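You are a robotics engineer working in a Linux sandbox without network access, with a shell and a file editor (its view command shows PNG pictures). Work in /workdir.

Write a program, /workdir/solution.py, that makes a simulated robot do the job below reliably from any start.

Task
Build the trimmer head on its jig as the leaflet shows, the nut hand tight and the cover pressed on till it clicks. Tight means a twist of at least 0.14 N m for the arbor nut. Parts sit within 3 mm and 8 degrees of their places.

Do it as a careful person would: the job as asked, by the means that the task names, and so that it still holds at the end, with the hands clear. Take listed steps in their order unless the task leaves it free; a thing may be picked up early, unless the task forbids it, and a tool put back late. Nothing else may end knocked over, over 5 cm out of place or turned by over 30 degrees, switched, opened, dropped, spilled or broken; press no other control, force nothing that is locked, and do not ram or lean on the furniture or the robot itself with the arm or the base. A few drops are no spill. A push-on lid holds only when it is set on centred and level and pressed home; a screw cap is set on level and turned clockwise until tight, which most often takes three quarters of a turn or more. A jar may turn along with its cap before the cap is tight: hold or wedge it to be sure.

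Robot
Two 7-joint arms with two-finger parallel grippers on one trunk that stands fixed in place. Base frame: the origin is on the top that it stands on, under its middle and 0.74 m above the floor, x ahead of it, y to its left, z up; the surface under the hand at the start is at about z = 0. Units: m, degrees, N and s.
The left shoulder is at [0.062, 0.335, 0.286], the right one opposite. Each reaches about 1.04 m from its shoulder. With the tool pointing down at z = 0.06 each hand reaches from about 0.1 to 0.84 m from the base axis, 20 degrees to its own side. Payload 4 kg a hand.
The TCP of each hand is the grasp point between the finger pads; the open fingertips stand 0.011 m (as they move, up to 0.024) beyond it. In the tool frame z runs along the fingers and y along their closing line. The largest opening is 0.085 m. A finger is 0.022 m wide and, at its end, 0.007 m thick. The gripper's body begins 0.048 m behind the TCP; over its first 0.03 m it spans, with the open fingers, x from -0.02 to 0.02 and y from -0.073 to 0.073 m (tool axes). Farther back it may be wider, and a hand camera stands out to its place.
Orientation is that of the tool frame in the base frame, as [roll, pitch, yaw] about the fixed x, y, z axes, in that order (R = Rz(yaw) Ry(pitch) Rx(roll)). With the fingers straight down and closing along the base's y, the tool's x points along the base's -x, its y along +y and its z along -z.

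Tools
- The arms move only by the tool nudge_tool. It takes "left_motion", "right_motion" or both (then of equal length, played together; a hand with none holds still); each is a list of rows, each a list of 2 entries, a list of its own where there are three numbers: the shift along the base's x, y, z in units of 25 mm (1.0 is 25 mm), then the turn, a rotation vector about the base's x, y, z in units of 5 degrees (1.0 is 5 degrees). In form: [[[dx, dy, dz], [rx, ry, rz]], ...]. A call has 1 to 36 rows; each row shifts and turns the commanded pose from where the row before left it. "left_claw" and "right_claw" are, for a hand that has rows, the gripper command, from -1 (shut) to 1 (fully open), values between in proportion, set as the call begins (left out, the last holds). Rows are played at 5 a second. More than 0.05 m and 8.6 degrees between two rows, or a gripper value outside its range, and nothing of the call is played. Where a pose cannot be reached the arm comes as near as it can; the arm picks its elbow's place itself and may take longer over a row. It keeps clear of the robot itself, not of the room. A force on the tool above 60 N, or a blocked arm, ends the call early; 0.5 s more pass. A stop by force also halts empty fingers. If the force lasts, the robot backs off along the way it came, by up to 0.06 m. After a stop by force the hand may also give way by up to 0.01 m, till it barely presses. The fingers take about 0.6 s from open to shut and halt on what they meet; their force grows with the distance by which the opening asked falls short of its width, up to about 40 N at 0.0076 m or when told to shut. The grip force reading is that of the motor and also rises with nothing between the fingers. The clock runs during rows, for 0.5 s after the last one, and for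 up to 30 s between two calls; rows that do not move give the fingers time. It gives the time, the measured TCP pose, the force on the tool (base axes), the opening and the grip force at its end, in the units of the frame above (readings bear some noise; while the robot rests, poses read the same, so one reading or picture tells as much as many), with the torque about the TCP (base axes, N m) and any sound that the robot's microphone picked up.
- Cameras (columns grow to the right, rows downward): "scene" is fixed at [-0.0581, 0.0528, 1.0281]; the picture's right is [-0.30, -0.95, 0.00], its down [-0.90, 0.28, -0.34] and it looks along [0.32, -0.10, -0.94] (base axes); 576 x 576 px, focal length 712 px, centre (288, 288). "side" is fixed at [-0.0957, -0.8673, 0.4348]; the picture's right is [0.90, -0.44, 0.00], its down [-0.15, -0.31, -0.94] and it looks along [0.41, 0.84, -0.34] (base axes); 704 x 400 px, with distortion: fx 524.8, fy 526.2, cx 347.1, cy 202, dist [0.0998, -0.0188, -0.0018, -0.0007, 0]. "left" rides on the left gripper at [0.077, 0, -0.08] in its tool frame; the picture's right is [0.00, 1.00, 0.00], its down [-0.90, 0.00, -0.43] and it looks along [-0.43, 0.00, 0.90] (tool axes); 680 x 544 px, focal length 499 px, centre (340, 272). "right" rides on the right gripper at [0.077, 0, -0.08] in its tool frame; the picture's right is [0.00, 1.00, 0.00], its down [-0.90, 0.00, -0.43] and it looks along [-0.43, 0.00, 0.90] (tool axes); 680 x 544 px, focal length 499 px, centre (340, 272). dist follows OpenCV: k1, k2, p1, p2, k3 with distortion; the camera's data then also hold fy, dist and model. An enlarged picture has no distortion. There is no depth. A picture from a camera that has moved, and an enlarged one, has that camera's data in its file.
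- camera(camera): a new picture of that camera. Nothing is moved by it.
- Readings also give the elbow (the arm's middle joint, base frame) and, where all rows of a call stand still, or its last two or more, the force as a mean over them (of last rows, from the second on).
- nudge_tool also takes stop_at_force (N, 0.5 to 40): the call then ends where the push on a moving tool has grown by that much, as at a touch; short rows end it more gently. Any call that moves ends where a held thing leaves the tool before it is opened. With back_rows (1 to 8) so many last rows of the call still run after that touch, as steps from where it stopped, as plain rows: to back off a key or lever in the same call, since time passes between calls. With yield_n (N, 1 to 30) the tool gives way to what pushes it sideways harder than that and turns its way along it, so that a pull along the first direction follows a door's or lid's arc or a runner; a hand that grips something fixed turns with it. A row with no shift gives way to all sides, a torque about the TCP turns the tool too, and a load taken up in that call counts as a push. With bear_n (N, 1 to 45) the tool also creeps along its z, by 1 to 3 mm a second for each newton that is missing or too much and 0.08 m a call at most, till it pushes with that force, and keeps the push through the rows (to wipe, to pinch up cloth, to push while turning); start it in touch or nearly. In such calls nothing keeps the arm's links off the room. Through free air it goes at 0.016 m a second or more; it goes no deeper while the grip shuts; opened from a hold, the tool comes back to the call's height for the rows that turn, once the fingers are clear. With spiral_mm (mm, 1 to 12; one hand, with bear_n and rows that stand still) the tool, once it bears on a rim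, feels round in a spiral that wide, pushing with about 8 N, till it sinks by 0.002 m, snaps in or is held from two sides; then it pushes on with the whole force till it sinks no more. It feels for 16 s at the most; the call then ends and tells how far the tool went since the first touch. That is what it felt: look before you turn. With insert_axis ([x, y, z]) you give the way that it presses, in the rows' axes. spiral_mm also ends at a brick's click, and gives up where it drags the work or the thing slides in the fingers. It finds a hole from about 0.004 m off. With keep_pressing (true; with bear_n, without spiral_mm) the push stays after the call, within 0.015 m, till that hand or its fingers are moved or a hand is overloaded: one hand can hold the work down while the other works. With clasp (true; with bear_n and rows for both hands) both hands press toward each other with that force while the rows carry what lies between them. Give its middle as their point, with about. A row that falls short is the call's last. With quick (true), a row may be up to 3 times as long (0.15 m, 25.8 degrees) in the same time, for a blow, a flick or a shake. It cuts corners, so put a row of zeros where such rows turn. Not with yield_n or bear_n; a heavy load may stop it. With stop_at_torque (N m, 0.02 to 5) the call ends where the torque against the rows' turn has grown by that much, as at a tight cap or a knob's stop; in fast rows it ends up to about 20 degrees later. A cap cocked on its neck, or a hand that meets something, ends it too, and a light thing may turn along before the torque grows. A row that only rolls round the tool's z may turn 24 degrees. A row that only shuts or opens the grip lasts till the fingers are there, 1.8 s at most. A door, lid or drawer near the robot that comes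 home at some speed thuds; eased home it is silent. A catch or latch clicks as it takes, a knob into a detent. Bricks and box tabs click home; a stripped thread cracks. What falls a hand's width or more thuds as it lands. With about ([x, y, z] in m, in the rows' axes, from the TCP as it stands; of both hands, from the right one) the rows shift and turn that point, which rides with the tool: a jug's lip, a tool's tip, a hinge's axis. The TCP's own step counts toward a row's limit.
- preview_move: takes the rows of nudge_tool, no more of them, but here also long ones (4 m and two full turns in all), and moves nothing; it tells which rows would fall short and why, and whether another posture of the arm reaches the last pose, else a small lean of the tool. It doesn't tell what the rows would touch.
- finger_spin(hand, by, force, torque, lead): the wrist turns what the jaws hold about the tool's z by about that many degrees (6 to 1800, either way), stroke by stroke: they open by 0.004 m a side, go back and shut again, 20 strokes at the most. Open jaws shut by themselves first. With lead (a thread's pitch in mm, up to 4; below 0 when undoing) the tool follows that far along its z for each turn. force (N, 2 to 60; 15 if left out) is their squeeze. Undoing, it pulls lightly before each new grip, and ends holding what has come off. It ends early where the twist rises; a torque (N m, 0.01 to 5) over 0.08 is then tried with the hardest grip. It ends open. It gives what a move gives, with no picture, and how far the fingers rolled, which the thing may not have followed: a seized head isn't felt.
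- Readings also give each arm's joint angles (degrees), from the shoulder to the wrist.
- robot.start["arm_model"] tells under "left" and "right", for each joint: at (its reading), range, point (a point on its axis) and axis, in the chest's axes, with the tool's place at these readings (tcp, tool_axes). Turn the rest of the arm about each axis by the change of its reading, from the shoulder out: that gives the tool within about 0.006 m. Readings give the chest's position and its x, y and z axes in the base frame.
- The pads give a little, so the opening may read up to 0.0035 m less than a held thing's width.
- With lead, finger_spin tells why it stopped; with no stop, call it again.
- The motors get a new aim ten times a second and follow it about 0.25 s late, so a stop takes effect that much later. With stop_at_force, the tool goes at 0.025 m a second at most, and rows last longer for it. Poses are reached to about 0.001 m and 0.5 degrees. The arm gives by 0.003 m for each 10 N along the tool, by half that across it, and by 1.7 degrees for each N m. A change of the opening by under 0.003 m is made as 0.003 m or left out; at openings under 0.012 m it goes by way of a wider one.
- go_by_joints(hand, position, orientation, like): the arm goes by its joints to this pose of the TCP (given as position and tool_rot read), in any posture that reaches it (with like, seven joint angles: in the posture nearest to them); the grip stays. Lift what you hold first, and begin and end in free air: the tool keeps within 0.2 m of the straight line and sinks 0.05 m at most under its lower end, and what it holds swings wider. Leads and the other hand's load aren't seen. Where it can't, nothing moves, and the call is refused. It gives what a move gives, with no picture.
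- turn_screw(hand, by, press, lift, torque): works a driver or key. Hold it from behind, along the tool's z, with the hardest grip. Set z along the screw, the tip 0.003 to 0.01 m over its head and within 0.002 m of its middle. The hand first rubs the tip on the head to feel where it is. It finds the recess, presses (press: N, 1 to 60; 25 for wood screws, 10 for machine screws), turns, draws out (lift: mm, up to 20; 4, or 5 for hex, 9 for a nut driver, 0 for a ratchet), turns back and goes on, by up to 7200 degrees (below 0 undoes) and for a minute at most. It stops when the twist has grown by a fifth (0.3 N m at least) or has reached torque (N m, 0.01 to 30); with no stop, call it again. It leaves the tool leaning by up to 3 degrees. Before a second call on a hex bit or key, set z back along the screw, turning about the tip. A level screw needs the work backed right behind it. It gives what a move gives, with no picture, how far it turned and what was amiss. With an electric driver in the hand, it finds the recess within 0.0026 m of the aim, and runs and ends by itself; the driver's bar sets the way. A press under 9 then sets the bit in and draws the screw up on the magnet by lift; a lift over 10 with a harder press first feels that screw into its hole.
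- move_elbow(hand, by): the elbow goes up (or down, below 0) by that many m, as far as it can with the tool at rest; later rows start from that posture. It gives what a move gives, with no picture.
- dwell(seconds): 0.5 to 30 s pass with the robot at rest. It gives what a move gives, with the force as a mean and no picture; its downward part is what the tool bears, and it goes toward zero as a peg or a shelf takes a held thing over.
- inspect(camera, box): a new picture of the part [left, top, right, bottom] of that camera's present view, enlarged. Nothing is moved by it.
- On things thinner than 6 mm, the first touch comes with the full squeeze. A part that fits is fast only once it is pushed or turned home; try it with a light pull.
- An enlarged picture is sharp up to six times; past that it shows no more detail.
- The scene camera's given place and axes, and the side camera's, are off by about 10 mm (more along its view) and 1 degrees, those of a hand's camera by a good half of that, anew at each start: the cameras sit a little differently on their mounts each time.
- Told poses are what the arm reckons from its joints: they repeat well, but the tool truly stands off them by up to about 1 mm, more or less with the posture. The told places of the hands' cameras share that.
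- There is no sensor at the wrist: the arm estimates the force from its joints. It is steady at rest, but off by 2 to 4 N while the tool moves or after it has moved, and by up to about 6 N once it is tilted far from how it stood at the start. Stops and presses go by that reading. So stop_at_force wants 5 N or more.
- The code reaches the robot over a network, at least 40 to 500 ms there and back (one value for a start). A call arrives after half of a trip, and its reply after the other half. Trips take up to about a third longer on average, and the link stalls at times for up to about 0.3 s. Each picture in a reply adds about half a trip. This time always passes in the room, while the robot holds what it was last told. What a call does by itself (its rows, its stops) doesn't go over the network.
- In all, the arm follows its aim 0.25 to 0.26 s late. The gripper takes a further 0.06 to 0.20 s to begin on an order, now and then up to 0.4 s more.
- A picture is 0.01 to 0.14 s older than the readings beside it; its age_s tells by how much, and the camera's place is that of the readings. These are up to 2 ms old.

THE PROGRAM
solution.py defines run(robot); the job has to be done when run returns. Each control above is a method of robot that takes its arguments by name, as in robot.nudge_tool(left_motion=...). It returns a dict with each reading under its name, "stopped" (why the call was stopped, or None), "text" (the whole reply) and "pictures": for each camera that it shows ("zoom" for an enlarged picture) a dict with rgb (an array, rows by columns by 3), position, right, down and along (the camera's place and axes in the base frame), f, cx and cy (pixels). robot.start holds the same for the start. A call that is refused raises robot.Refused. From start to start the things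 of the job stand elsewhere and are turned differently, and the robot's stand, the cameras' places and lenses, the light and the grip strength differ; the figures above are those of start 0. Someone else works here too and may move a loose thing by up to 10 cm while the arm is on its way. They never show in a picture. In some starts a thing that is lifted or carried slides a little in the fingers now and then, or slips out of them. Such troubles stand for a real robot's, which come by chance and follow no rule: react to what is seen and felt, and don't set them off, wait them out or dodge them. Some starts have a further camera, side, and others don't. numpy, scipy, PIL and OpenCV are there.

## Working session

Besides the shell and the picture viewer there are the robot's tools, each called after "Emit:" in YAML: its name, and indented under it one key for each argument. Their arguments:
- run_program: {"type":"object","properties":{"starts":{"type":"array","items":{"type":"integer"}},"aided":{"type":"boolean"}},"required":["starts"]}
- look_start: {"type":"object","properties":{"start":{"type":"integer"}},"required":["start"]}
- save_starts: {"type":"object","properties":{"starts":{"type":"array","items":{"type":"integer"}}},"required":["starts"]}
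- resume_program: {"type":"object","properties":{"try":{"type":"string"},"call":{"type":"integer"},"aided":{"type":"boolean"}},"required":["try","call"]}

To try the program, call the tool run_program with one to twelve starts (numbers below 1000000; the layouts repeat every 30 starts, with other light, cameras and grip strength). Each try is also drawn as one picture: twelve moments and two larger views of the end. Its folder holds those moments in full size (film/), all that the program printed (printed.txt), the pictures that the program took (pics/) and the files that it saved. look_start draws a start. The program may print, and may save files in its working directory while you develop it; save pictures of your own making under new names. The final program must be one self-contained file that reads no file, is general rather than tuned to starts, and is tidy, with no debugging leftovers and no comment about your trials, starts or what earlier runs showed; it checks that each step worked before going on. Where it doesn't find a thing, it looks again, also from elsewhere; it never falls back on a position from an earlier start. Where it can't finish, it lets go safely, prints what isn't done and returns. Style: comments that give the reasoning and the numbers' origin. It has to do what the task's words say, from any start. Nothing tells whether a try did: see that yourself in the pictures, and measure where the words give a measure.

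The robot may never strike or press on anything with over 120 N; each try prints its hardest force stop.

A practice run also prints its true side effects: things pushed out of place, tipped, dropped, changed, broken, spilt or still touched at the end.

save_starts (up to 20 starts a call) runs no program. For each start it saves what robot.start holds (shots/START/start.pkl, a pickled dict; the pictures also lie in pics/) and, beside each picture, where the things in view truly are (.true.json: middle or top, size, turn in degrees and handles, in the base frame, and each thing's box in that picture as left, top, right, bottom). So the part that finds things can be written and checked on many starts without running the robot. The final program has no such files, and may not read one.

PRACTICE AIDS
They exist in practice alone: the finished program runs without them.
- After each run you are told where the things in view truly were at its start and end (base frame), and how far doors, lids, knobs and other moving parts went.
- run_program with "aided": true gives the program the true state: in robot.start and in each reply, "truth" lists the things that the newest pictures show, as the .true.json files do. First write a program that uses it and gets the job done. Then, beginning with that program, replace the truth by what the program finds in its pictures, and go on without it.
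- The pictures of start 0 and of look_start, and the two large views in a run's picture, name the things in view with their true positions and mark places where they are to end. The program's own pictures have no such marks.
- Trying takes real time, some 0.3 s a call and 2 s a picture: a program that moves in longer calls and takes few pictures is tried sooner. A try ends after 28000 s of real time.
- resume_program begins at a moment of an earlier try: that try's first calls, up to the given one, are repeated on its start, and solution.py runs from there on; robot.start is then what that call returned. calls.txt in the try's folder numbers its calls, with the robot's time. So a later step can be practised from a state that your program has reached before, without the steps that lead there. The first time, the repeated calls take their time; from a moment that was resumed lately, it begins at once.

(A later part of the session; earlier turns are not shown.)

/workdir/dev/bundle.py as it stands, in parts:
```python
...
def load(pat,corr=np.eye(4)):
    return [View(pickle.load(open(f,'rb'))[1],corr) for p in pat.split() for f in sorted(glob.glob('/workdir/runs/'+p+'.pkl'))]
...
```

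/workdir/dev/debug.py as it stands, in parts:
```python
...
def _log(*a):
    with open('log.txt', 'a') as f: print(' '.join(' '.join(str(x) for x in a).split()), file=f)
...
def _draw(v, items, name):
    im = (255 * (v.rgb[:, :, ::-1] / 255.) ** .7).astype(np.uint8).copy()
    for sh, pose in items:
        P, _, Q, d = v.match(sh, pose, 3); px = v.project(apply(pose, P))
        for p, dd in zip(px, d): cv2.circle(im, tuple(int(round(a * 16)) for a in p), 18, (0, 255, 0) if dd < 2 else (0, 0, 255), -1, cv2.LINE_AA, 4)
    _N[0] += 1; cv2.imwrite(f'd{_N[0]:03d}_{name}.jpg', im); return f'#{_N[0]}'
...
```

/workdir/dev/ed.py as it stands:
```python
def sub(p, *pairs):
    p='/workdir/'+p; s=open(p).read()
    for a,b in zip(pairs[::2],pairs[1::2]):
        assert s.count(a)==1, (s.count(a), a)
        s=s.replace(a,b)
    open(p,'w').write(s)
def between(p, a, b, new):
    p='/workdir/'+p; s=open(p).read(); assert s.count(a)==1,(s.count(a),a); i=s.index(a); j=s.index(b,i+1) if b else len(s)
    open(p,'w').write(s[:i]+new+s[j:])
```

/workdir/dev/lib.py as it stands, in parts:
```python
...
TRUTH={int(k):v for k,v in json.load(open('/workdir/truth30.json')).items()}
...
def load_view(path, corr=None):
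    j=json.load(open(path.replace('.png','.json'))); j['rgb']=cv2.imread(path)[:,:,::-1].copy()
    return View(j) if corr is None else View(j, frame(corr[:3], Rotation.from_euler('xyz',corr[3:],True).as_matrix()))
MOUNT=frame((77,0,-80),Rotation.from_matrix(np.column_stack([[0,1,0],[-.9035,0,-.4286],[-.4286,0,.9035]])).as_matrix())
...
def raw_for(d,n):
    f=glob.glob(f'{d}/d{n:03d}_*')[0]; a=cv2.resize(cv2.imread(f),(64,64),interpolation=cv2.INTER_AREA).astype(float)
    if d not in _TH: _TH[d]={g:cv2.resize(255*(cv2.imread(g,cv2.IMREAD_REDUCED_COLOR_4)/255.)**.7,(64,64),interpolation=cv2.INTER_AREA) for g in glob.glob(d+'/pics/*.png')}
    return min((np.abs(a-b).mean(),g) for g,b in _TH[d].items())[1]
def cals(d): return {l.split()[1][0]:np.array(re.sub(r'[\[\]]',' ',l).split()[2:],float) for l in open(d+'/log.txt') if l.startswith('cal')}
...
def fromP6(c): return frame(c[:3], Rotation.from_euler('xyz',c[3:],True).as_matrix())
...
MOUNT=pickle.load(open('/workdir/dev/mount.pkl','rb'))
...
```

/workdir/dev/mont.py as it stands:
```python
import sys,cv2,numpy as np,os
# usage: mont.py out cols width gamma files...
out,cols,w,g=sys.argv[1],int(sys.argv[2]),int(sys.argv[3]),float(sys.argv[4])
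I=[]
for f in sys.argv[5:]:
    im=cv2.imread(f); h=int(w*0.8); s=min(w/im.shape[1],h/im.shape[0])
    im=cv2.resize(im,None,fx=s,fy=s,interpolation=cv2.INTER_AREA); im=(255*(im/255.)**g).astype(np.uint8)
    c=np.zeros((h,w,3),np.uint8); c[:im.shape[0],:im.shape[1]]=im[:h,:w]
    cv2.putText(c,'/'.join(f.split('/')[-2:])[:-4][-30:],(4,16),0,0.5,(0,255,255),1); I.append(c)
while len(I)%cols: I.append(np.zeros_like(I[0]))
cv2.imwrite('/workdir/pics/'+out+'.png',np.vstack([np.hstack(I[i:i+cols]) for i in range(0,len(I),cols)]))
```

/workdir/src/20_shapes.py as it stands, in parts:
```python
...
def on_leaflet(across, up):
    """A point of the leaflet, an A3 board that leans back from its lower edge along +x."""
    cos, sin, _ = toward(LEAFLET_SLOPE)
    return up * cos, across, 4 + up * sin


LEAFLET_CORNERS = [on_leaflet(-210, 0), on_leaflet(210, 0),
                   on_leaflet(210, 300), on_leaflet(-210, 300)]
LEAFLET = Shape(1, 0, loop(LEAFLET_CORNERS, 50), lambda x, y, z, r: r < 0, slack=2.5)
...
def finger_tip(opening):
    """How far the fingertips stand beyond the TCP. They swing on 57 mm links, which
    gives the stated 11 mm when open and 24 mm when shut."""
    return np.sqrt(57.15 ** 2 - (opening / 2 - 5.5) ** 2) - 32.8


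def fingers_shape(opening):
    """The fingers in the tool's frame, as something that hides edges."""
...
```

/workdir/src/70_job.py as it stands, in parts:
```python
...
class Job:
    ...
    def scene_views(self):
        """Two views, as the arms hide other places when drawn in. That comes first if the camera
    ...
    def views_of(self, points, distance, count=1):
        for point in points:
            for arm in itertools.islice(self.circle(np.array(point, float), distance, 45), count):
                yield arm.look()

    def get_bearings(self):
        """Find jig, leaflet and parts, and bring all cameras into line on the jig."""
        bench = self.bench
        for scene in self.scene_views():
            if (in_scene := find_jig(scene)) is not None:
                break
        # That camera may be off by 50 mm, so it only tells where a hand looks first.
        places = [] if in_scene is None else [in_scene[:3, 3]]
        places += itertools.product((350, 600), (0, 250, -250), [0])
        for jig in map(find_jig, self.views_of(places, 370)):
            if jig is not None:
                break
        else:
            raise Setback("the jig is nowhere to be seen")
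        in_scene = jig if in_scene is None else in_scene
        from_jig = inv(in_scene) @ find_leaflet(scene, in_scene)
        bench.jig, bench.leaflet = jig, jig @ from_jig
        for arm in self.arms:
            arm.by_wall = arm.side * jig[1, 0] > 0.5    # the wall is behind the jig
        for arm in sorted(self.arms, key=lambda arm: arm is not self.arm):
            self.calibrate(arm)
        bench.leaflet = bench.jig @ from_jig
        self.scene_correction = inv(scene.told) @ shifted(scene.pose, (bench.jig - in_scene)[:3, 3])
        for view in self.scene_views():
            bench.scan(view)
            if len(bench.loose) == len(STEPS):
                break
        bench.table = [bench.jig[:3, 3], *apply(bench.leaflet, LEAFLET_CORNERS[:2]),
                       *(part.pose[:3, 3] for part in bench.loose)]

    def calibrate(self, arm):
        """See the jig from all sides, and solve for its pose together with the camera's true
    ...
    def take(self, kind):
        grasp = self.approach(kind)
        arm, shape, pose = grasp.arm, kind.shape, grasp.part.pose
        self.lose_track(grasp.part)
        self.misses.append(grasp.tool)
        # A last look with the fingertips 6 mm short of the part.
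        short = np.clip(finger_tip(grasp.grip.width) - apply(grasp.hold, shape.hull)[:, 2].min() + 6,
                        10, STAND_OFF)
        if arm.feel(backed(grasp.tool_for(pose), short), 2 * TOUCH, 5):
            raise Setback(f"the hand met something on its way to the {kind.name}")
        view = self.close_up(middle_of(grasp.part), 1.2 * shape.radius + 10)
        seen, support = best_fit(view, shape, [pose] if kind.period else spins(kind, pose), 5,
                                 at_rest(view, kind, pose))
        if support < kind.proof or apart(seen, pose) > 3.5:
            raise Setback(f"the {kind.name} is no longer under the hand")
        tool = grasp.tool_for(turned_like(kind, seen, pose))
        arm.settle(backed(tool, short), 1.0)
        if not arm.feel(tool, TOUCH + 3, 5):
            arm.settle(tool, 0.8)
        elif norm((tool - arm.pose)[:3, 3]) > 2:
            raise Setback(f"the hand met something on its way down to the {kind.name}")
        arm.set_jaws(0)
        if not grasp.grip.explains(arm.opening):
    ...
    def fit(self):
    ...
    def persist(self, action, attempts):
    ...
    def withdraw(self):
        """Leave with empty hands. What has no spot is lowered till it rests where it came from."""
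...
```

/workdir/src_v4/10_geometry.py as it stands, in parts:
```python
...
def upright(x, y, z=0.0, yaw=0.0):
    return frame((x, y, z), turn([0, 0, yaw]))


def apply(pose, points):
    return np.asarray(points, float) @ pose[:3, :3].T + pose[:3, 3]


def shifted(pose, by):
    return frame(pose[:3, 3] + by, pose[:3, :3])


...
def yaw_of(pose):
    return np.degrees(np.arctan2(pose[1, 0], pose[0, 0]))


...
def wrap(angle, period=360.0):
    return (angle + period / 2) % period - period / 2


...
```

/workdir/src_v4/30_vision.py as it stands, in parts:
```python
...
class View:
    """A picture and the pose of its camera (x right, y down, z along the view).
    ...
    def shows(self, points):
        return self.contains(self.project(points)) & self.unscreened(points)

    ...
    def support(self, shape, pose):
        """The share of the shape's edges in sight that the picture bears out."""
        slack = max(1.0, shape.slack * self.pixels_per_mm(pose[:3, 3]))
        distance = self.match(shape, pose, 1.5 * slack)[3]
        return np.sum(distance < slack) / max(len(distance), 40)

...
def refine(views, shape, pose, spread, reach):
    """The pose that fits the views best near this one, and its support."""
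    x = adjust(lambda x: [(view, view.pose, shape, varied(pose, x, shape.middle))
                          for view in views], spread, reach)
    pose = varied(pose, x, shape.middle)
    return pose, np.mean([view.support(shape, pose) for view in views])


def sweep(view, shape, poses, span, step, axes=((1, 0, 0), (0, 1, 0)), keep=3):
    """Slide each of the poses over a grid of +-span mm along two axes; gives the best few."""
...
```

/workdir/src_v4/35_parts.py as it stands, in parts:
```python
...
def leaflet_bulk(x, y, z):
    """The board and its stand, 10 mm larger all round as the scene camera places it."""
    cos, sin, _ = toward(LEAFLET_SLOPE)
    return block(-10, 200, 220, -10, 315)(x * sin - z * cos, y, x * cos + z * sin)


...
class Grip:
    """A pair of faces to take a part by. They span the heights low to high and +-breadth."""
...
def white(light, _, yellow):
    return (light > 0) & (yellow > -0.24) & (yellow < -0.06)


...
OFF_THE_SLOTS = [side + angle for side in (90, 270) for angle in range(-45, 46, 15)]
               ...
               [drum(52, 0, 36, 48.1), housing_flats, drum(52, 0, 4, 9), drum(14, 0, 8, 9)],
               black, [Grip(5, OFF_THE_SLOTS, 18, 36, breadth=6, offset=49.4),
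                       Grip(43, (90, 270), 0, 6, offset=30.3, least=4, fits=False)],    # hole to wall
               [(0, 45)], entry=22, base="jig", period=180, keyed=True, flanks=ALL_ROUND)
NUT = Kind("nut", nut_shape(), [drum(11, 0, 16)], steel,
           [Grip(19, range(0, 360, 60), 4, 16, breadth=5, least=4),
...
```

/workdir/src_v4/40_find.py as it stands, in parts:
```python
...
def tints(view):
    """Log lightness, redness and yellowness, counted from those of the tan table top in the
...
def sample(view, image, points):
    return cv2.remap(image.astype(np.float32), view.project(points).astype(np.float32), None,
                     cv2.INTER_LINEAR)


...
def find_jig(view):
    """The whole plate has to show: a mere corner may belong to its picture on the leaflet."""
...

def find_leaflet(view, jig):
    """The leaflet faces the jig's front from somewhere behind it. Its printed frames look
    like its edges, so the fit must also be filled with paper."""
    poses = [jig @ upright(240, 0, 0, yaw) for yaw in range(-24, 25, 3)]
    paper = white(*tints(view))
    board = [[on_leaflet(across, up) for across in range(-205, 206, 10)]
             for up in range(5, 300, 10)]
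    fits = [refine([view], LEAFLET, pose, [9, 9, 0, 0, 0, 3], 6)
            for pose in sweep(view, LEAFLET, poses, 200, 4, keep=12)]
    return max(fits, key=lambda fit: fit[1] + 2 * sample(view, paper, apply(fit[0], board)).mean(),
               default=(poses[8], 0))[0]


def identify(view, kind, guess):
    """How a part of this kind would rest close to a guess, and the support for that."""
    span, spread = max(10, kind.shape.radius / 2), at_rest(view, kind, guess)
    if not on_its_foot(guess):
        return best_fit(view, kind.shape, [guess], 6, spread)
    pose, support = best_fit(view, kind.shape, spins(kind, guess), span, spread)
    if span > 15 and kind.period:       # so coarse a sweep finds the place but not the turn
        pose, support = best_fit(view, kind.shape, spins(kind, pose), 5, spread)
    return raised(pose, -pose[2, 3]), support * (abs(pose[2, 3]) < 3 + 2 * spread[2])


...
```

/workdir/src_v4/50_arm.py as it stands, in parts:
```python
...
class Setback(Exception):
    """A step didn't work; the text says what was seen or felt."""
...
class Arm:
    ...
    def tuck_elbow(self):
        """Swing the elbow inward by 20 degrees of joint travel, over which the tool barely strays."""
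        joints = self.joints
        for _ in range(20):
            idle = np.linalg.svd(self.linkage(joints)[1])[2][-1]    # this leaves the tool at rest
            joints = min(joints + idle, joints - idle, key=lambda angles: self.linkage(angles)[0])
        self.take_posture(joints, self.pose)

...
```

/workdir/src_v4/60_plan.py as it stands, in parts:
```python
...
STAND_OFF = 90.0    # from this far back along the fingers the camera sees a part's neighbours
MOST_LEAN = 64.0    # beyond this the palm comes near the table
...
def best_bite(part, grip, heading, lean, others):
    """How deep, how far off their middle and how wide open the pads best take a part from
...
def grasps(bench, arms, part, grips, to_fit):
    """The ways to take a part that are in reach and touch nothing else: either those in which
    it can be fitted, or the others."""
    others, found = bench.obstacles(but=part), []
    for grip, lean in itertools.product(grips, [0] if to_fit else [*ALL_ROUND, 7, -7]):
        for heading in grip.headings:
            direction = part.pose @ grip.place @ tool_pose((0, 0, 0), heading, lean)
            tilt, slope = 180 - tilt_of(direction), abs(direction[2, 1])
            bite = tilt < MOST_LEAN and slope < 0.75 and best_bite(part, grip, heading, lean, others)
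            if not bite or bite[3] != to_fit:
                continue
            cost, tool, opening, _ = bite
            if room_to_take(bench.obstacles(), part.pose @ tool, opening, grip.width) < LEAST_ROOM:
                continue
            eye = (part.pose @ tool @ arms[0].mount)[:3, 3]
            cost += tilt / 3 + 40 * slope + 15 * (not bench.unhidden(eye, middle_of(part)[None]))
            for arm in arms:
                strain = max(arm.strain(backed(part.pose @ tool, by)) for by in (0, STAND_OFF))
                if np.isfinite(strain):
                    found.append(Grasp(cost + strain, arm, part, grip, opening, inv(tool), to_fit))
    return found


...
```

```bash
cd /workdir; python3 dev/sm.py 050 | sed 's/<[0-9]*:leaflet[^>]*loose/</; s/the part has slipped from the [a-z]* hand/slip/g; s/is no longer under the hand/moved/g'
```

```text
050_start152  < 8> hou:r4 | nut:r8 | eye:l7 | eye:l8 | spr:l5 | spo:r8 | kno:l9 | cov:l8 *snap* |
050_start153  < 8> hou:r5 | nut:r25 | eye:l8 | eye:l39 | spr:l4 | spo:r8 | kno:r4 | cov:r124 cov:r8 *snap* |
050_start154  < 7> hou:r4 | nut:l24 | eye:l17 | eye:l120 eye:l128 eye:l8 SP g10.2! SP g10.4! SP | spr:l114 spr:l4 | spo:l8 SP | kno:l12 | cov:r19 *snap* |
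050_start155  < 7> hou:l4 SP | [86:the nut is nowhere to be seen] x72/.37v10v13v24 x99/.38 x89/.50v18v28v20 x96/.44v11v18v15 x87/.31 x97/.48v09v19v13 x94/.44 x41/.30 x88/.26 x88/.35 [176:the nut is nowhere to be seen] x67/.39v20v11v23 x79/.36 x88/.45v14v22v16 x71/.43v09v14v16 x89/.31 x101/.60 x85/.51 x84/.46v04v07v02 x90/.32 x89/.33 x130/.32 x88/.27 x38/.36 [280:the nut is nowhere to be seen] x67/.44v11v10v29 x76/.39 x40/.57 x89/.32 x95/.46v10v22v24 x101/.63 x84/.48 x102/.32v02v07v07 x95/.40 x39/.25 x88/.28 x89/.30 x88/.39 [377:the nut is nowhere to be seen] x97/.43v09v10v15 x39/.50 x88/.44v12v27v14 x71/.30v19v13v24 x100/.58 x58/.37 x88/.37 x90/.33 x89/.35 [460:the nut is nowhere to be seen] x69/.44v19v16v13 x91/.38 x39/.50 x88/.47v11v29v15 x71/.41v10v19v20 x89/.36 x81/.39 x91/.36 x88/.35 [546:the nut is nowhere to be seen] x72/.39v06v09v12 x91/.35 x39/.47 x85/.33 x96/.43v10v15v20 x88/.30 x89/.34 x89/.32 [618:the nut is nowhere to be seen] x97/.44v05v19v13 x14/.36 x76/.37 x40/.54 x96/.42v12v20v17 x88/.29 x68/.41v14v14v15 x41/.33 x90/.38 [702:the nut is nowhere to be seen] x70/.31v06v16v14 x76/.25 x92/.31 x40/.55 x90/.34 x69/.43v09v09v30 x88/.34 x101/.59 x103/.3
050_start156  < 8> hou:l4 L.56 L.51 | nut:l7 | eye:l21 | eye:r112 eye:r8 L.62 | spr:l4 | spo:l18 | kno:r112 kno:r12 | cov:r8 *snap* |
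050_start157  < 8> hou:r5 | nut:l112 nut:l113 nut:l7 | eye:r8 | eye:l118 eye:l9 | spr:r30 [174:the spring moved] x179/.69v49v51~v62 spr:r32 | spo:l30 | kno:l4 | cov:r8 [273:the cover moved] cov:r8 *snap* |
050_start158  < 8> hou:r4 | nut:r31~~~ | eye:r8 | eye:r131 eye:r8 | spr:r42 | spo:l8 | kno:l14 | cov:r8 *snap* |
050_start159  < 7> hou:l4 [69:slip] hou:l4 | nut:r25 | eye:l7 eye:l7 | eye:l8 | spr:r4 SP | spo:l8 [216:the spool moved] spo:r8 | kno:l4 | cov:r8 *snap* |
050_start160  < 7> hou:r137 hou:r4 | nut:r7 | eye:l8 eye:l8 | eye:r8 | spr:l109 spr:l4 | spo:l8 | kno:l4 | cov:r8 *snap* |
050_start161  < 8> hou:l6 | nut:r16 | eye:l7 [95:slip] eye:l8 | eye:l105 eye:l8 | spr:r4 | spo:r8 | kno:l19 | cov:r8 *snap* |
050_start162  < 8> hou:r6 L.64 L.64 | nut:l7 [61:slip] x0/.87v91 nut:l10 | eye:l8 [109:slip] x179/.81v90 eye:l106 eye:l8 | eye:l108 eye:l8 | spr:r115 [205:the spring moved] spr:r120 spr:r8 | spo:r11 | kno:r4 | cov:l8 *snap* |
050_start163  < 8> hou:r5 L.51 L.52 | nut:l11 | eye:r8 L.54 | eye:l8 | spr:r21 | spo:l8 | kno:l4 | cov:r8 *snap* |
```

```bash
cd /workdir && d=runs/050_start155; grep -n "NOTE\|scan" $d/log.txt | head -22 | cut -c1-200; python3 dev/mont.py m 3 480 1 $(ls $d/d0*scan* | sed -n '1p;2p;8p;9p;10p;11p')
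```

```text
26:scan hou(589,51)0.89 eye(487,185)0.71 eye(143,-133)0.56 spr(668,168)0.61 spo(221,-68)0.87 kno(352,84)0.93 cov(201,197)0.77 -> ['kno', 'hou', 'spo', 'cov', 'eye', 'spr', 'eye'] 1.6s #1
29:scan kno(352,84)0.93 hou(589,51)0.90 spo(221,-68)0.88 cov(203,194)0.54 eye(487,185)0.70 spr(668,169)0.50 eye(143,-133)0.58 -> ['kno', 'hou', 'spo', 'eye', 'cov', 'eye', 'spr'] 1.4s #2
30:NOTE leaflet [ 471. -160.] -91 loose 7
35:scan hou(587,52)0.84 -> ['hou'] 0.8s #3
60:scan kno(352,84)0.97 spo(221,-68)0.85 eye(487,185)0.71 cov(201,197)0.77 eye(142,-133)0.54 spr(669,169)0.49 -> ['kno', 'spo', 'cov', 'eye', 'spr', 'eye'] 1.0s #8
63:scan kno(352,84)0.94 spo(221,-68)0.88 cov(201,197)0.77 eye(487,186)0.70 spr(669,169)0.60 eye(142,-133)0.57 -> ['kno', 'spo', 'cov', 'eye', 'spr', 'eye'] 1.0s #9
65:scan kno(350,84)0.90 eye(481,187)0.58 eye(485,185)0.94 -> ['kno', 'eye'] 0.6s #10
67:scan kno(351,84)0.94 eye(485,186)0.68 cov(205,193)0.44 cov(207,194)0.42 -> ['kno', 'eye'] 1.3s #11
69:scan spo(220,-69)0.79 kno(350,84)0.87 -> ['kno', 'spo'] 0.3s #12
71:scan nut(583,517)0.49 nut(584,517)0.47 -> [] 0.8s #13
73:scan spr(666,169)0.78 -> ['spr'] 0.5s #14
75:scan -> [] 0.5s #15
77:scan spr(666,168)0.54 -> ['spr'] 0.5s #16
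79:scan cov(199,197)0.69 -> ['cov'] 0.7s #17
81:scan eye(139,-133)0.67 kno(349,85)0.66 spo(220,-68)0.85 -> ['spo', 'kno', 'eye'] 0.8s #18
83:scan cov(198,195)0.81 -> ['cov'] 1.3s #19
85:scan cov(199,197)0.72 -> [] 2.2s #20
90:scan kno(350,84)0.87 -> ['kno'] 0.3s #21
101:scan kno(351,84)0.83 -> ['kno'] 0.3s #27
104:scan eye(487,185)0.72 spr(669,169)0.64 spo(221,-68)0.86 eye(143,-133)0.57 cov(201,197)0.75 kno(352,84)0.96 -> ['kno', 'spo', 'cov', 'eye', 'spr', 'eye'] 1.0s #29
111:scan kno(352,84)0.97 spo(221,-68)0.89 cov(201,197)0.77 eye(487,185)0.72 spr(668,168)0.48 eye(142,-133)0.54 -> ['kno', 'spo', 'cov', 'eye', 'spr', 'eye'] 1.0s #32
122:scan kno(350,84)0.92 eye(482,186)0.49 eye(485,186)0.95 -> ['kno', 'eye'] 0.6s #38
```

View /workdir/pics/m.png

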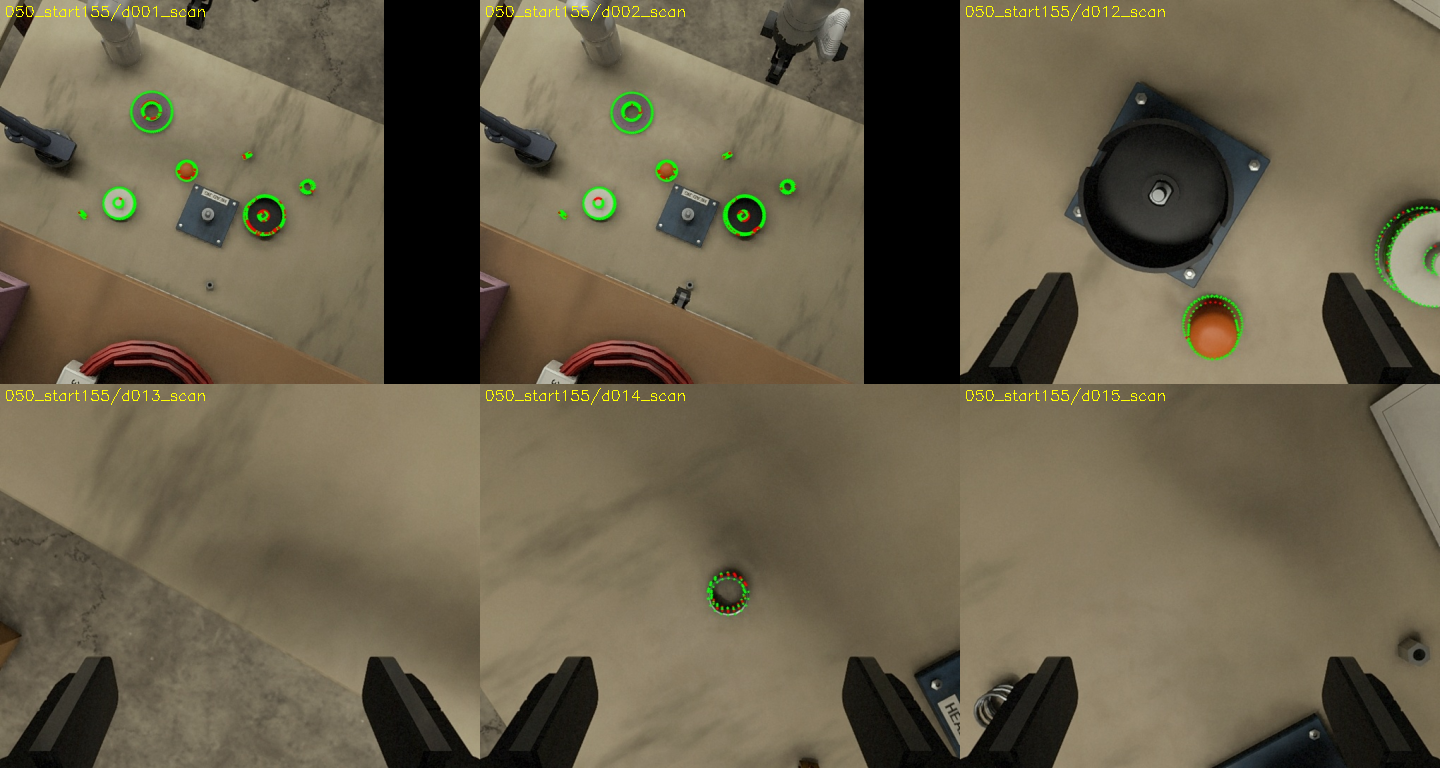

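```bash
cd /workdir && cat > /tmp/t10.py <<'E'
exec(open('/workdir/dev/lib.py').read())
from multiprocessing import Pool
board = np.array([[on_leaflet(across, up) for across in range(-205, 206, 10)] for up in range(5, 300, 10)])
def f(s):
    st=pickle.load(open(f'shots/{s}/start.pkl','rb')); v=View(st['pictures']['scene']); j=find_jig(v)
    if j is None: return None
    L=find_leaflet(v,j); t=next(t for t in TRUTH[s%30] if t['name']=='leaflet')
    P=apply(L,board); sh=v.shows(P.reshape(-1,3)).mean()
    return s,norm(apply(L,(96,0,0))[:2]-1000*np.array(t['centre'][:2])),wrap(yaw_of(L)-t['yaw']-90),v.support(LEAFLET,L),sample(v,white(*tints(v)),P).mean(),sh
R=np.array([r for r in Pool(2).map(f,sorted(int(s) for s in os.listdir('shots'))) if r])
print(len(R)); print(R[np.argsort(-R[:,1])[:8]]); print(R[np.argsort(R[:,4])[:12]]); print(np.percentile(R[:,1:],[5,25,50,75,95],axis=0))
E
python3 /tmp/t10.py
```

```text
110
[[106.    87.09  -1.43   0.51   0.48   0.73]
 [ 41.    56.9    1.07   0.74   0.7    1.  ]
 [ 94.    55.96   0.54   0.73   0.65   0.96]
 [105.    42.05  -0.21   0.54   0.67   1.  ]
 [131.    39.23   0.45   0.6    0.51   0.77]
 [ 27.    35.58   0.23   0.97   0.44   0.65]
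 [113.    35.15  -0.38   0.99   0.72   0.99]
 [134.    34.73  -0.28   0.79   0.6    0.88]]
[[117.     5.93   0.53   0.86   0.41   0.62]
 [ 27.    35.58   0.23   0.97   0.44   0.65]
 [102.     5.13  -0.57   0.81   0.46   0.74]
 [ 12.    30.27  -0.66   0.85   0.47   0.77]
 [106.    87.09  -1.43   0.51   0.48   0.73]
 [ 92.     9.26   0.03   0.63   0.49   0.74]
 [ 76.    23.17  -0.15   0.66   0.49   0.76]
 [ 80.    11.03  -0.57   0.78   0.5    0.74]
 [ 28.    18.52   1.77   0.62   0.5    0.78]
 [131.    39.23   0.45   0.6    0.51   0.77]
 [116.    14.67  -0.02   0.93   0.51   0.73]
 [ 77.    11.45  -1.31   0.98   0.53   0.71]]
[[ 4.56 -1.31  0.57  0.49  0.74]
 [10.01 -0.4   0.69  0.57  0.85]
 [18.85  0.05  0.76  0.64  0.94]
 [26.91  0.64  0.86  0.69  0.99]
 [35.39  1.49  0.99  0.72  1.  ]]
```

```bash
cd /workdir && python3 - <<'E'
exec(open('dev/ed.py').read())
between('src/40_find.py', 'def find_leaflet(', 'def identify(', '''def find_leaflet(view, jig):
    """The leaflet faces the jig's front from somewhere behind it. Its printed frames look like
    its edges, so the fit must also be filled with bare paper, which is 0.7 of the whole."""
    poses = [jig @ upright(240, 0, 0, yaw) for yaw in range(-24, 25, 3)]
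    paper = white(*tints(view))
    board = [[on_leaflet(across, up) for across in range(-205, 206, 10)]
             for up in range(5, 300, 10)]
    fits = []
    for pose in sweep(view, LEAFLET, poses, 200, 4, keep=12):
        pose, support = refine([view], LEAFLET, pose, [9, 9, 0, 0, 0, 3], 6)
        filled = sample(view, paper, apply(pose, board)).mean()
        if support > 0.4 and filled > 0.35:     # half of it may be out of sight
            fits.append((support + 2 * filled, pose))
    return max(fits, key=lambda fit: fit[0])[1] if fits else None


''')
between('src/70_job.py', '    def get_bearings(self):', '        for view in self.scene_views():\n            bench.scan', '''    def get_bearings(self):
        """Find jig, leaflet and parts, and bring all cameras into line on the jig."""
        def first_seen(name, poses):
            for pose in poses:
                if pose is not None:
                    return pose
            raise Setback(f"the {name} is nowhere to be seen")

        bench = self.bench
        for scene in self.scene_views():
            if (in_scene := find_jig(scene)) is not None:
                break
        # That camera may be off by 50 mm, so it only tells where a hand looks first.
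        places = [] if in_scene is None else [in_scene[:3, 3]]
        places += itertools.product((350, 600), (0, 250, -250), [0])
        jig = first_seen("jig", map(find_jig, self.views_of(places, 370)))
        if in_scene is not None:
            scene.pose = shifted(scene.pose, (jig - in_scene)[:3, 3])
        for arm in self.arms:
            arm.by_wall = arm.side * jig[1, 0] > 0.5            # the wall is behind the jig
        bench.jig, bench.leaflet = jig, jig @ upright(120, 0)   # close by, for all that is known
        views = self.views_of(apply(jig, [(200, y, 120) for y in (0, 100, -100)]), 300, count=3)
        bench.leaflet = first_seen("leaflet", (find_leaflet(view, jig)
                                               for view in itertools.chain([scene], views)))
        for arm in sorted(self.arms, key=lambda arm: arm is not self.arm):
            self.calibrate(arm)
        error = (bench.jig - jig)[:3, 3]
        bench.leaflet = shifted(bench.leaflet, error)
        self.scene_correction = inv(scene.told) @ shifted(scene.pose, error)
''')
sub('src/35_parts.py', '''               black, [Grip(5, OFF_THE_SLOTS, 18, 36, breadth=6, offset=49.4),
                       Grip(43, (90, 270), 0, 6, offset=30.3, least=4, fits=False)],    # hole to wall
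''', '''               black,
               [Grip(5, OFF_THE_SLOTS, 18, 36, breadth=6, offset=49.4),
                Grip(43, (90, 270), 0, 6, offset=30.3, least=4, fits=False)],     # hole to wall
''', 'all round as the scene camera places it.', 'all round, as it is placed from afar.')
sub('src/50_arm.py', 'Swing the elbow inward by 20 degrees of joint travel, over which the tool barely strays.', 'Swing the elbow in by 20 degrees of joint travel, over which the tool barely strays.')
sub('src/60_plan.py', '''            bite = tilt < MOST_LEAN and slope < 0.75 and best_bite(part, grip, heading, lean, others)
''', '''            if tilt >= MOST_LEAN or slope >= 0.75:
                continue
            bite = best_bite(part, grip, heading, lean, others)
''')
sub('src/70_job.py', '''        short = np.clip(finger_tip(grasp.grip.width) - apply(grasp.hold, shape.hull)[:, 2].min() + 6,
                        10, STAND_OFF)
''', '''        depth = finger_tip(grasp.grip.width) - apply(grasp.hold, shape.hull)[:, 2].min()
        short = np.clip(depth + 6, 10, STAND_OFF)
''')
E
cat > dev/bear.py <<'E'

_fl = find_leaflet
def find_leaflet(view, jig):
    if not view.screens: return None
    p = _fl(view, jig); _log('NOTE try', None if p is None else apply(p, (96, 0, 0))[:2].round(), _draw(view, [(LEAFLET, p)] * (p is not None), 'leaf')); return p
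def run(robot):
    job = Job(robot); job.persist(job.get_bearings, 1); job.withdraw()
E
./build.sh dev/bear.py
```

```text
(no output)
```

Emit:
run_program:
  starts: [155,142,152,160,159]

```text
start 155: the program crashed; ended at 36 s after 22 calls; force stops 0; side effects: none; picture: runs/051_start155/film.png
truly, at the start (base frame, m): head housing middle [0.588, 0.052, 0.018], turned -29.0 degrees; line eyelet middle [0.141, -0.134, 0.008], turned 65.0 degrees; line eyelet middle [0.486, 0.187, 0.008], turned -40.0 degrees; head spring middle [0.667, 0.17, 0.012], turned -48.0 degrees; wound spool middle [0.222, -0.069, 0.018], turned 92.0 degrees; bump knob middle [0.351, 0.084, 0.014], turned 104.0 degrees; arbor nut middle [0.527, -0.172, 0.008], turned -112.0 degrees; head cover middle [0.199, 0.196, 0.01], turned -137.0 degrees; leaflet middle [0.522, -0.331, 0.133], turned -180.0 degrees
truly, at the end (base frame, m): head housing middle [0.588, 0.052, 0.018], turned -29.0 degrees; line eyelet middle [0.141, -0.134, 0.008], turned 65.0 degrees; line eyelet middle [0.486, 0.187, 0.008], turned -40.0 degrees; head spring middle [0.667, 0.17, 0.012], turned -48.0 degrees; wound spool middle [0.222, -0.069, 0.018], turned 92.0 degrees; bump knob middle [0.351, 0.084, 0.014], turned 104.0 degrees; arbor nut middle [0.527, -0.172, 0.008], turned -112.0 degrees; head cover middle [0.199, 0.196, 0.01], turned -137.0 degrees; leaflet middle [0.522, -0.331, 0.133], turned -180.0 degrees
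Traceback (most recent call last):
  File "solution.py", line 2138, in persist
    return action()
  File "solution.py", line 2229, in wrapped
    try: r = g(self, *a, **k)
             ~^^^^^^^^^^^^^^^
  File "solution.py", line 1721, in get_bearings
    bench.leaflet = first_seen("leaflet", (find_leaflet(view, jig)
                    ~~~~~~~~~~^^^^^^^^^^^^^^^^^^^^^^^^^^^^^^^^^^^^
  File "solution.py", line 1705, in first_seen
    raise Setback(f"the {name} is nowhere to be seen")
<run_path>.Setback: the leaflet is nowhere to be seen

The above exception was the direct cause of the following exception:

Traceback (most recent call last):
  File "solution.py", line 2276, in run
    job = Job(robot); job.persist(job.get_bearings, 1); job.withdraw()
                      ~~~~~~~~~~~^^^^^^^^^^^^^^^^^^^^^
  File "solution.py", line 2141, in persist
    raise Setback(setback) from setback
<run_path>.Setback: the leaflet is nowhere to be seen

start 142: the program ran to its end; ended at 79 s after 63 calls; force stops 0; side effects: none; picture: runs/051_start142/film.png
truly, at the start (base frame, m): head housing middle [0.315, 0.075, 0.018], turned -63.0 degrees; line eyelet middle [0.153, 0.164, 0.008], turned 52.0 degrees; line eyelet middle [0.397, -0.428, 0.008], turned 59.0 degrees; head spring middle [0.147, -0.04, 0.012], turned 170.0 degrees; wound spool middle [0.109, -0.205, 0.018], turned -177.0 degrees; bump knob middle [0.299, -0.176, 0.014], turned 150.0 degrees; arbor nut middle [0.216, 0.215, 0.008], turned -169.0 degrees; head cover middle [0.341, -0.341, 0.01], turned 178.0 degrees; leaflet middle [0.526, -0.022, 0.133], turned -82.0 degrees
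truly, at the end (base frame, m): head housing middle [0.315, 0.075, 0.018], turned -63.0 degrees; line eyelet middle [0.153, 0.164, 0.008], turned 52.0 degrees; line eyelet middle [0.397, -0.428, 0.008], turned 59.0 degrees; head spring middle [0.147, -0.04, 0.012], turned 170.0 degrees; wound spool middle [0.109, -0.205, 0.018], turned -177.0 degrees; bump knob middle [0.299, -0.176, 0.014], turned 150.0 degrees; arbor nut middle [0.216, 0.215, 0.008], turned -169.0 degrees; head cover middle [0.341, -0.341, 0.01], turned 178.0 degrees

start 152: the program ran to its end; ended at 71 s after 56 calls; force stops 0; side effects: none; picture: runs/051_start152/film.png
truly, at the start (base frame, m): head housing middle [0.341, 0.262, 0.018], turned -124.0 degrees; line eyelet middle [0.167, -0.006, 0.008], turned 33.0 degrees; line eyelet middle [0.504, -0.088, 0.008], turned -149.0 degrees; head spring middle [0.236, 0.043, 0.012], turned -61.0 degrees; wound spool middle [0.353, -0.079, 0.018], turned -81.0 degrees; bump knob middle [0.163, -0.139, 0.014], turned -27.0 degrees; arbor nut middle [0.271, 0.131, 0.008], turned -12.0 degrees; head cover middle [0.378, -0.218, 0.01], turned -114.0 degrees; leaflet middle [0.655, 0.049, 0.133], turned -93.0 degrees
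truly, at the end (base frame, m): head housing middle [0.341, 0.262, 0.018], turned -124.0 degrees; line eyelet middle [0.167, -0.006, 0.008], turned 33.0 degrees; line eyelet middle [0.504, -0.088, 0.008], turned -149.0 degrees; head spring middle [0.236, 0.043, 0.012], turned -61.0 degrees; wound spool middle [0.353, -0.079, 0.018], turned -81.0 degrees; bump knob middle [0.163, -0.139, 0.014], turned -27.0 degrees; arbor nut middle [0.271, 0.131, 0.008], turned -12.0 degrees; head cover middle [0.378, -0.218, 0.01], turned -114.0 degrees

start 160: the program ran to its end; ended at 116 s after 79 calls; force stops 0; side effects: none; picture: runs/051_start160/film.png
truly, at the start (base frame, m): head housing middle [0.888, 0.041, 0.018], turned -106.0 degrees; line eyelet middle [0.474, 0.223, 0.008], turned -19.0 degrees; line eyelet middle [0.519, 0.13, 0.008], turned 176.0 degrees; head spring middle [0.775, 0.18, 0.012], turned -76.0 degrees; wound spool middle [0.651, 0.093, 0.018], turned -27.0 degrees; bump knob middle [0.421, 0.003, 0.014], turned -50.0 degrees; arbor nut middle [0.66, -0.124, 0.008], turned 26.0 degrees; head cover middle [0.32, 0.233, 0.01], turned -101.0 degrees; leaflet middle [0.719, -0.287, 0.133], turned 169.0 degrees
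truly, at the end (base frame, m): head housing middle [0.888, 0.041, 0.018], turned -106.0 degrees; line eyelet middle [0.474, 0.223, 0.008], turned -19.0 degrees; line eyelet middle [0.519, 0.13, 0.008], turned 176.0 degrees; head spring middle [0.775, 0.18, 0.012], turned -76.0 degrees; wound spool middle [0.651, 0.093, 0.018], turned -27.0 degrees; bump knob middle [0.421, 0.003, 0.014], turned -50.0 degrees; arbor nut middle [0.66, -0.124, 0.008], turned 26.0 degrees; head cover middle [0.32, 0.233, 0.01], turned -101.0 degrees; leaflet middle [0.719, -0.287, 0.133], turned 169.0 degrees

start 159: the program ran to its end; ended at 115 s after 88 calls; force stops 0; side effects: none; picture: runs/051_start159/film.png
truly, at the start (base frame, m): head housing middle [0.406, 0.262, 0.018], turned 132.0 degrees; line eyelet middle [0.237, -0.084, 0.008], turned -131.0 degrees; line eyelet middle [0.38, -0.164, 0.008], turned 45.0 degrees; head spring middle [0.223, 0.159, 0.012], turned 5.0 degrees; wound spool middle [0.414, -0.042, 0.018], turned 144.0 degrees; bump knob middle [0.272, -0.191, 0.014], turned -32.0 degrees; arbor nut middle [0.204, 0.246, 0.008], turned -179.0 degrees; head cover middle [0.517, -0.226, 0.01], turned -158.0 degrees; leaflet middle [0.635, 0.237, 0.133], turned -96.0 degrees
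truly, at the end (base frame, m): head housing middle [0.406, 0.262, 0.018], turned 132.0 degrees; line eyelet middle [0.237, -0.084, 0.008], turned -131.0 degrees; line eyelet middle [0.38, -0.164, 0.008], turned 45.0 degrees; head spring middle [0.223, 0.159, 0.012], turned 5.0 degrees; wound spool middle [0.414, -0.042, 0.018], turned 144.0 degrees; bump knob middle [0.272, -0.191, 0.014], turned -32.0 degrees; arbor nut middle [0.204, 0.246, 0.008], turned -179.0 degrees; head cover middle [0.517, -0.226, 0.01], turned -158.0 degrees; leaflet middle [0.635, 0.237, 0.133], turned -96.0 degrees
```

```bash
cd /workdir && python3 dev/sm.py 051; python3 dev/mont.py m 4 360 1 $(ls runs/051*/d*leaf* | head -12)
```

```text
051_start142  <15:try [526. -14.] #1> <29:leaflet [523. -18.] 8 loose 8>
051_start152  <13:try [658. 51.] #1> <27:leaflet [655. 52.] -3 loose 8>
051_start155  <14:try None #1> <16:try None #2> <18:try None #3> [19:the leaflet is nowhere to be seen]
051_start159  <21:try [640. 241.] #1> <38:leaflet [632. 242.] -5 loose 7>
051_start160  <15:try None #1> <17:try [ 697. -333.] #2> <35:leaflet [ 694. -337.] -101 loose 7>
```

View /workdir/pics/m.png

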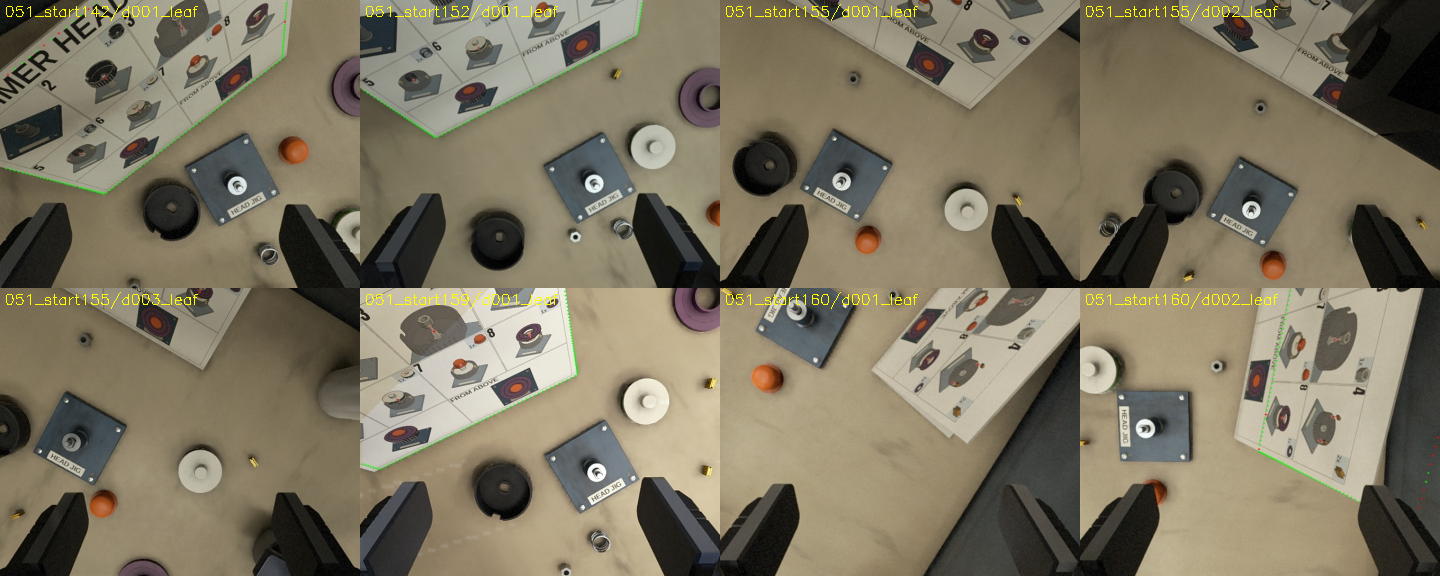

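```bash
cd /workdir && python3 - <<'E'
exec(open('dev/ed.py').read())
between('src/40_find.py', 'def find_leaflet(', 'def identify(', '''def find_leaflet(view, jig):
    """The leaflet faces the jig's front from somewhere behind it. Its printed frames look like
    its edges, so a fit must also have paper within it (0.7 is bare) and none around it."""
    poses = [jig @ upright(x, y, 0, yaw) for x in range(100, 341, 60)
             for y in range(-180, 181, 60) for yaw in range(-21, 22, 3)]
    paper = white(*tints(view))
    grid = np.array(list(itertools.product(range(-235, 240, 10), range(-25, 330, 10))))
    board = np.array([on_leaflet(*point) for point in grid])
    within = between(grid[:, 0], -210, 210) & between(grid[:, 1], 0, 300)
    fits = []
    for pose in sweep(view, LEAFLET, poses, 32, 4, keep=20):
        pose, support = refine([view], LEAFLET, pose, [9, 9, 0, 0, 0, 3], 6)
        shown = view.shows(apply(pose, board))
        if support > 0.4 and shown.mean() > 0.15 and view.shows(apply(pose, LEAFLET_CORNERS)).any():
            bare = sample(view, paper, apply(pose, board)[None])[0]
            contrast = bare[shown & within].mean() - bare[shown & ~within].mean()
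            if contrast > 0.25:
                fits.append((support + 2 * contrast, pose))
    return max(fits, key=lambda fit: fit[0])[1] if fits else None


''')
E
cat > dev/leaf_eval.py <<'E'
exec(open('/workdir/dev/lib.py').read())
import inspect
from multiprocessing import Pool
s=open('src/40_find.py').read(); exec(s[s.index('def find_leaflet('):s.index('def identify(')].replace('contrast, pose))','contrast, (pose,support,contrast,shown.mean())))'))
def score(s,L,dj=0):
    t=next(t for t in TRUTH[s%30] if t['name']=='leaflet')
    return [np.nan]*5 if L is None else [norm(apply(L[0],(96,0,0))[:2]-dj-1000*np.array(t['centre'][:2])),wrap(yaw_of(L[0])-t['yaw']-90),*L[1:]]
JIGS={int(d.split('start')[1])%30:fromP6(list(cals(d).values())[-1][6:]) for d in sorted(glob.glob('runs/0[2-5]*')) if os.path.exists(d+'/log.txt') and cals(d)}
def f(s):
    st=pickle.load(open(f'shots/{s}/start.pkl','rb')); v=View(st['pictures']['scene']); j=find_jig(v)
    return [s,0,*score(s,find_leaflet(v,j),(j-JIGS.get(s%30,j))[:2,3])]
def g(p):
    s=int(p.split('start')[1].split('/')[0]); v=load_view(p); j=JIGS[s%30]
    if 'scene' not in p: v.screens=[(fingers_shape(85),v.told@inv(MOUNT))]
    elif (q:=find_jig(v)) is not None: v.pose=shifted(v.pose,(j-q)[:3,3])
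    return [s,int(p.split('/')[-1][:3])*(-1 if 'scene' in p else 1),*score(s,find_leaflet(v,j))]
P=[raw_for(os.path.dirname(f),int(os.path.basename(f)[1:4])) for f in sorted(glob.glob('runs/051*/d*leaf*'))]
t=time.time(); print(np.array(Pool(2).map(g,P)),time.time()-t)
P=[p for d in glob.glob('runs/050*')+glob.glob('runs/047*') for p in sorted(glob.glob(d+'/pics/*scene.png'))[4:5]]
R=np.array(Pool(2).map(g,P)+Pool(2).map(f,sorted(int(s) for s in os.listdir('shots'))))
print('none',R[np.isnan(R[:,2]),0]); R=R[~np.isnan(R[:,2])]; print(len(R)); print(R[np.argsort(-R[:,2])[:7]]); print(np.percentile(R[:,2:],[5,50,95],axis=0))
E
python3 dev/leaf_eval.py
```

```text
[[142.    28.     6.04  -0.49   0.94   0.6    0.75]
 [152.    21.     3.4   -0.43   1.     0.74   0.54]
 [155.    19.     5.72   0.06   1.     0.74   0.38]
 [155.    23.   127.5    0.18   0.68   0.62   0.35]
 [155.    26.     5.51   0.08   1.     0.74   0.24]
 [159.    30.     6.41   1.45   1.     0.69   0.59]
 [160.    22.     2.68  -0.05   0.88   0.56   0.44]
 [160.    26.     2.32  -0.17   0.98   0.62   0.54]] 3.8872740268707275
none [155.]
115
[[105.     0.    96.14  -0.74   0.51   0.48   0.91]
 [106.     0.    93.2   -6.     0.55   0.45   0.69]
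 [159.   -88.    43.74   1.63   0.72   0.47   0.97]
 [123.     0.    19.38   1.52   0.62   0.6    0.93]
 [ 65.     0.    16.91   0.86   0.74   0.49   0.85]
 [ 15.     0.    14.19   0.98   0.52   0.56   0.99]
 [128.     0.    14.16   0.56   0.68   0.47   0.99]]
[[ 0.95 -1.38  0.57  0.47  0.7 ]
 [ 4.13 -0.01  0.76  0.6   0.89]
 [14.17  1.28  0.99  0.72  1.  ]]
```

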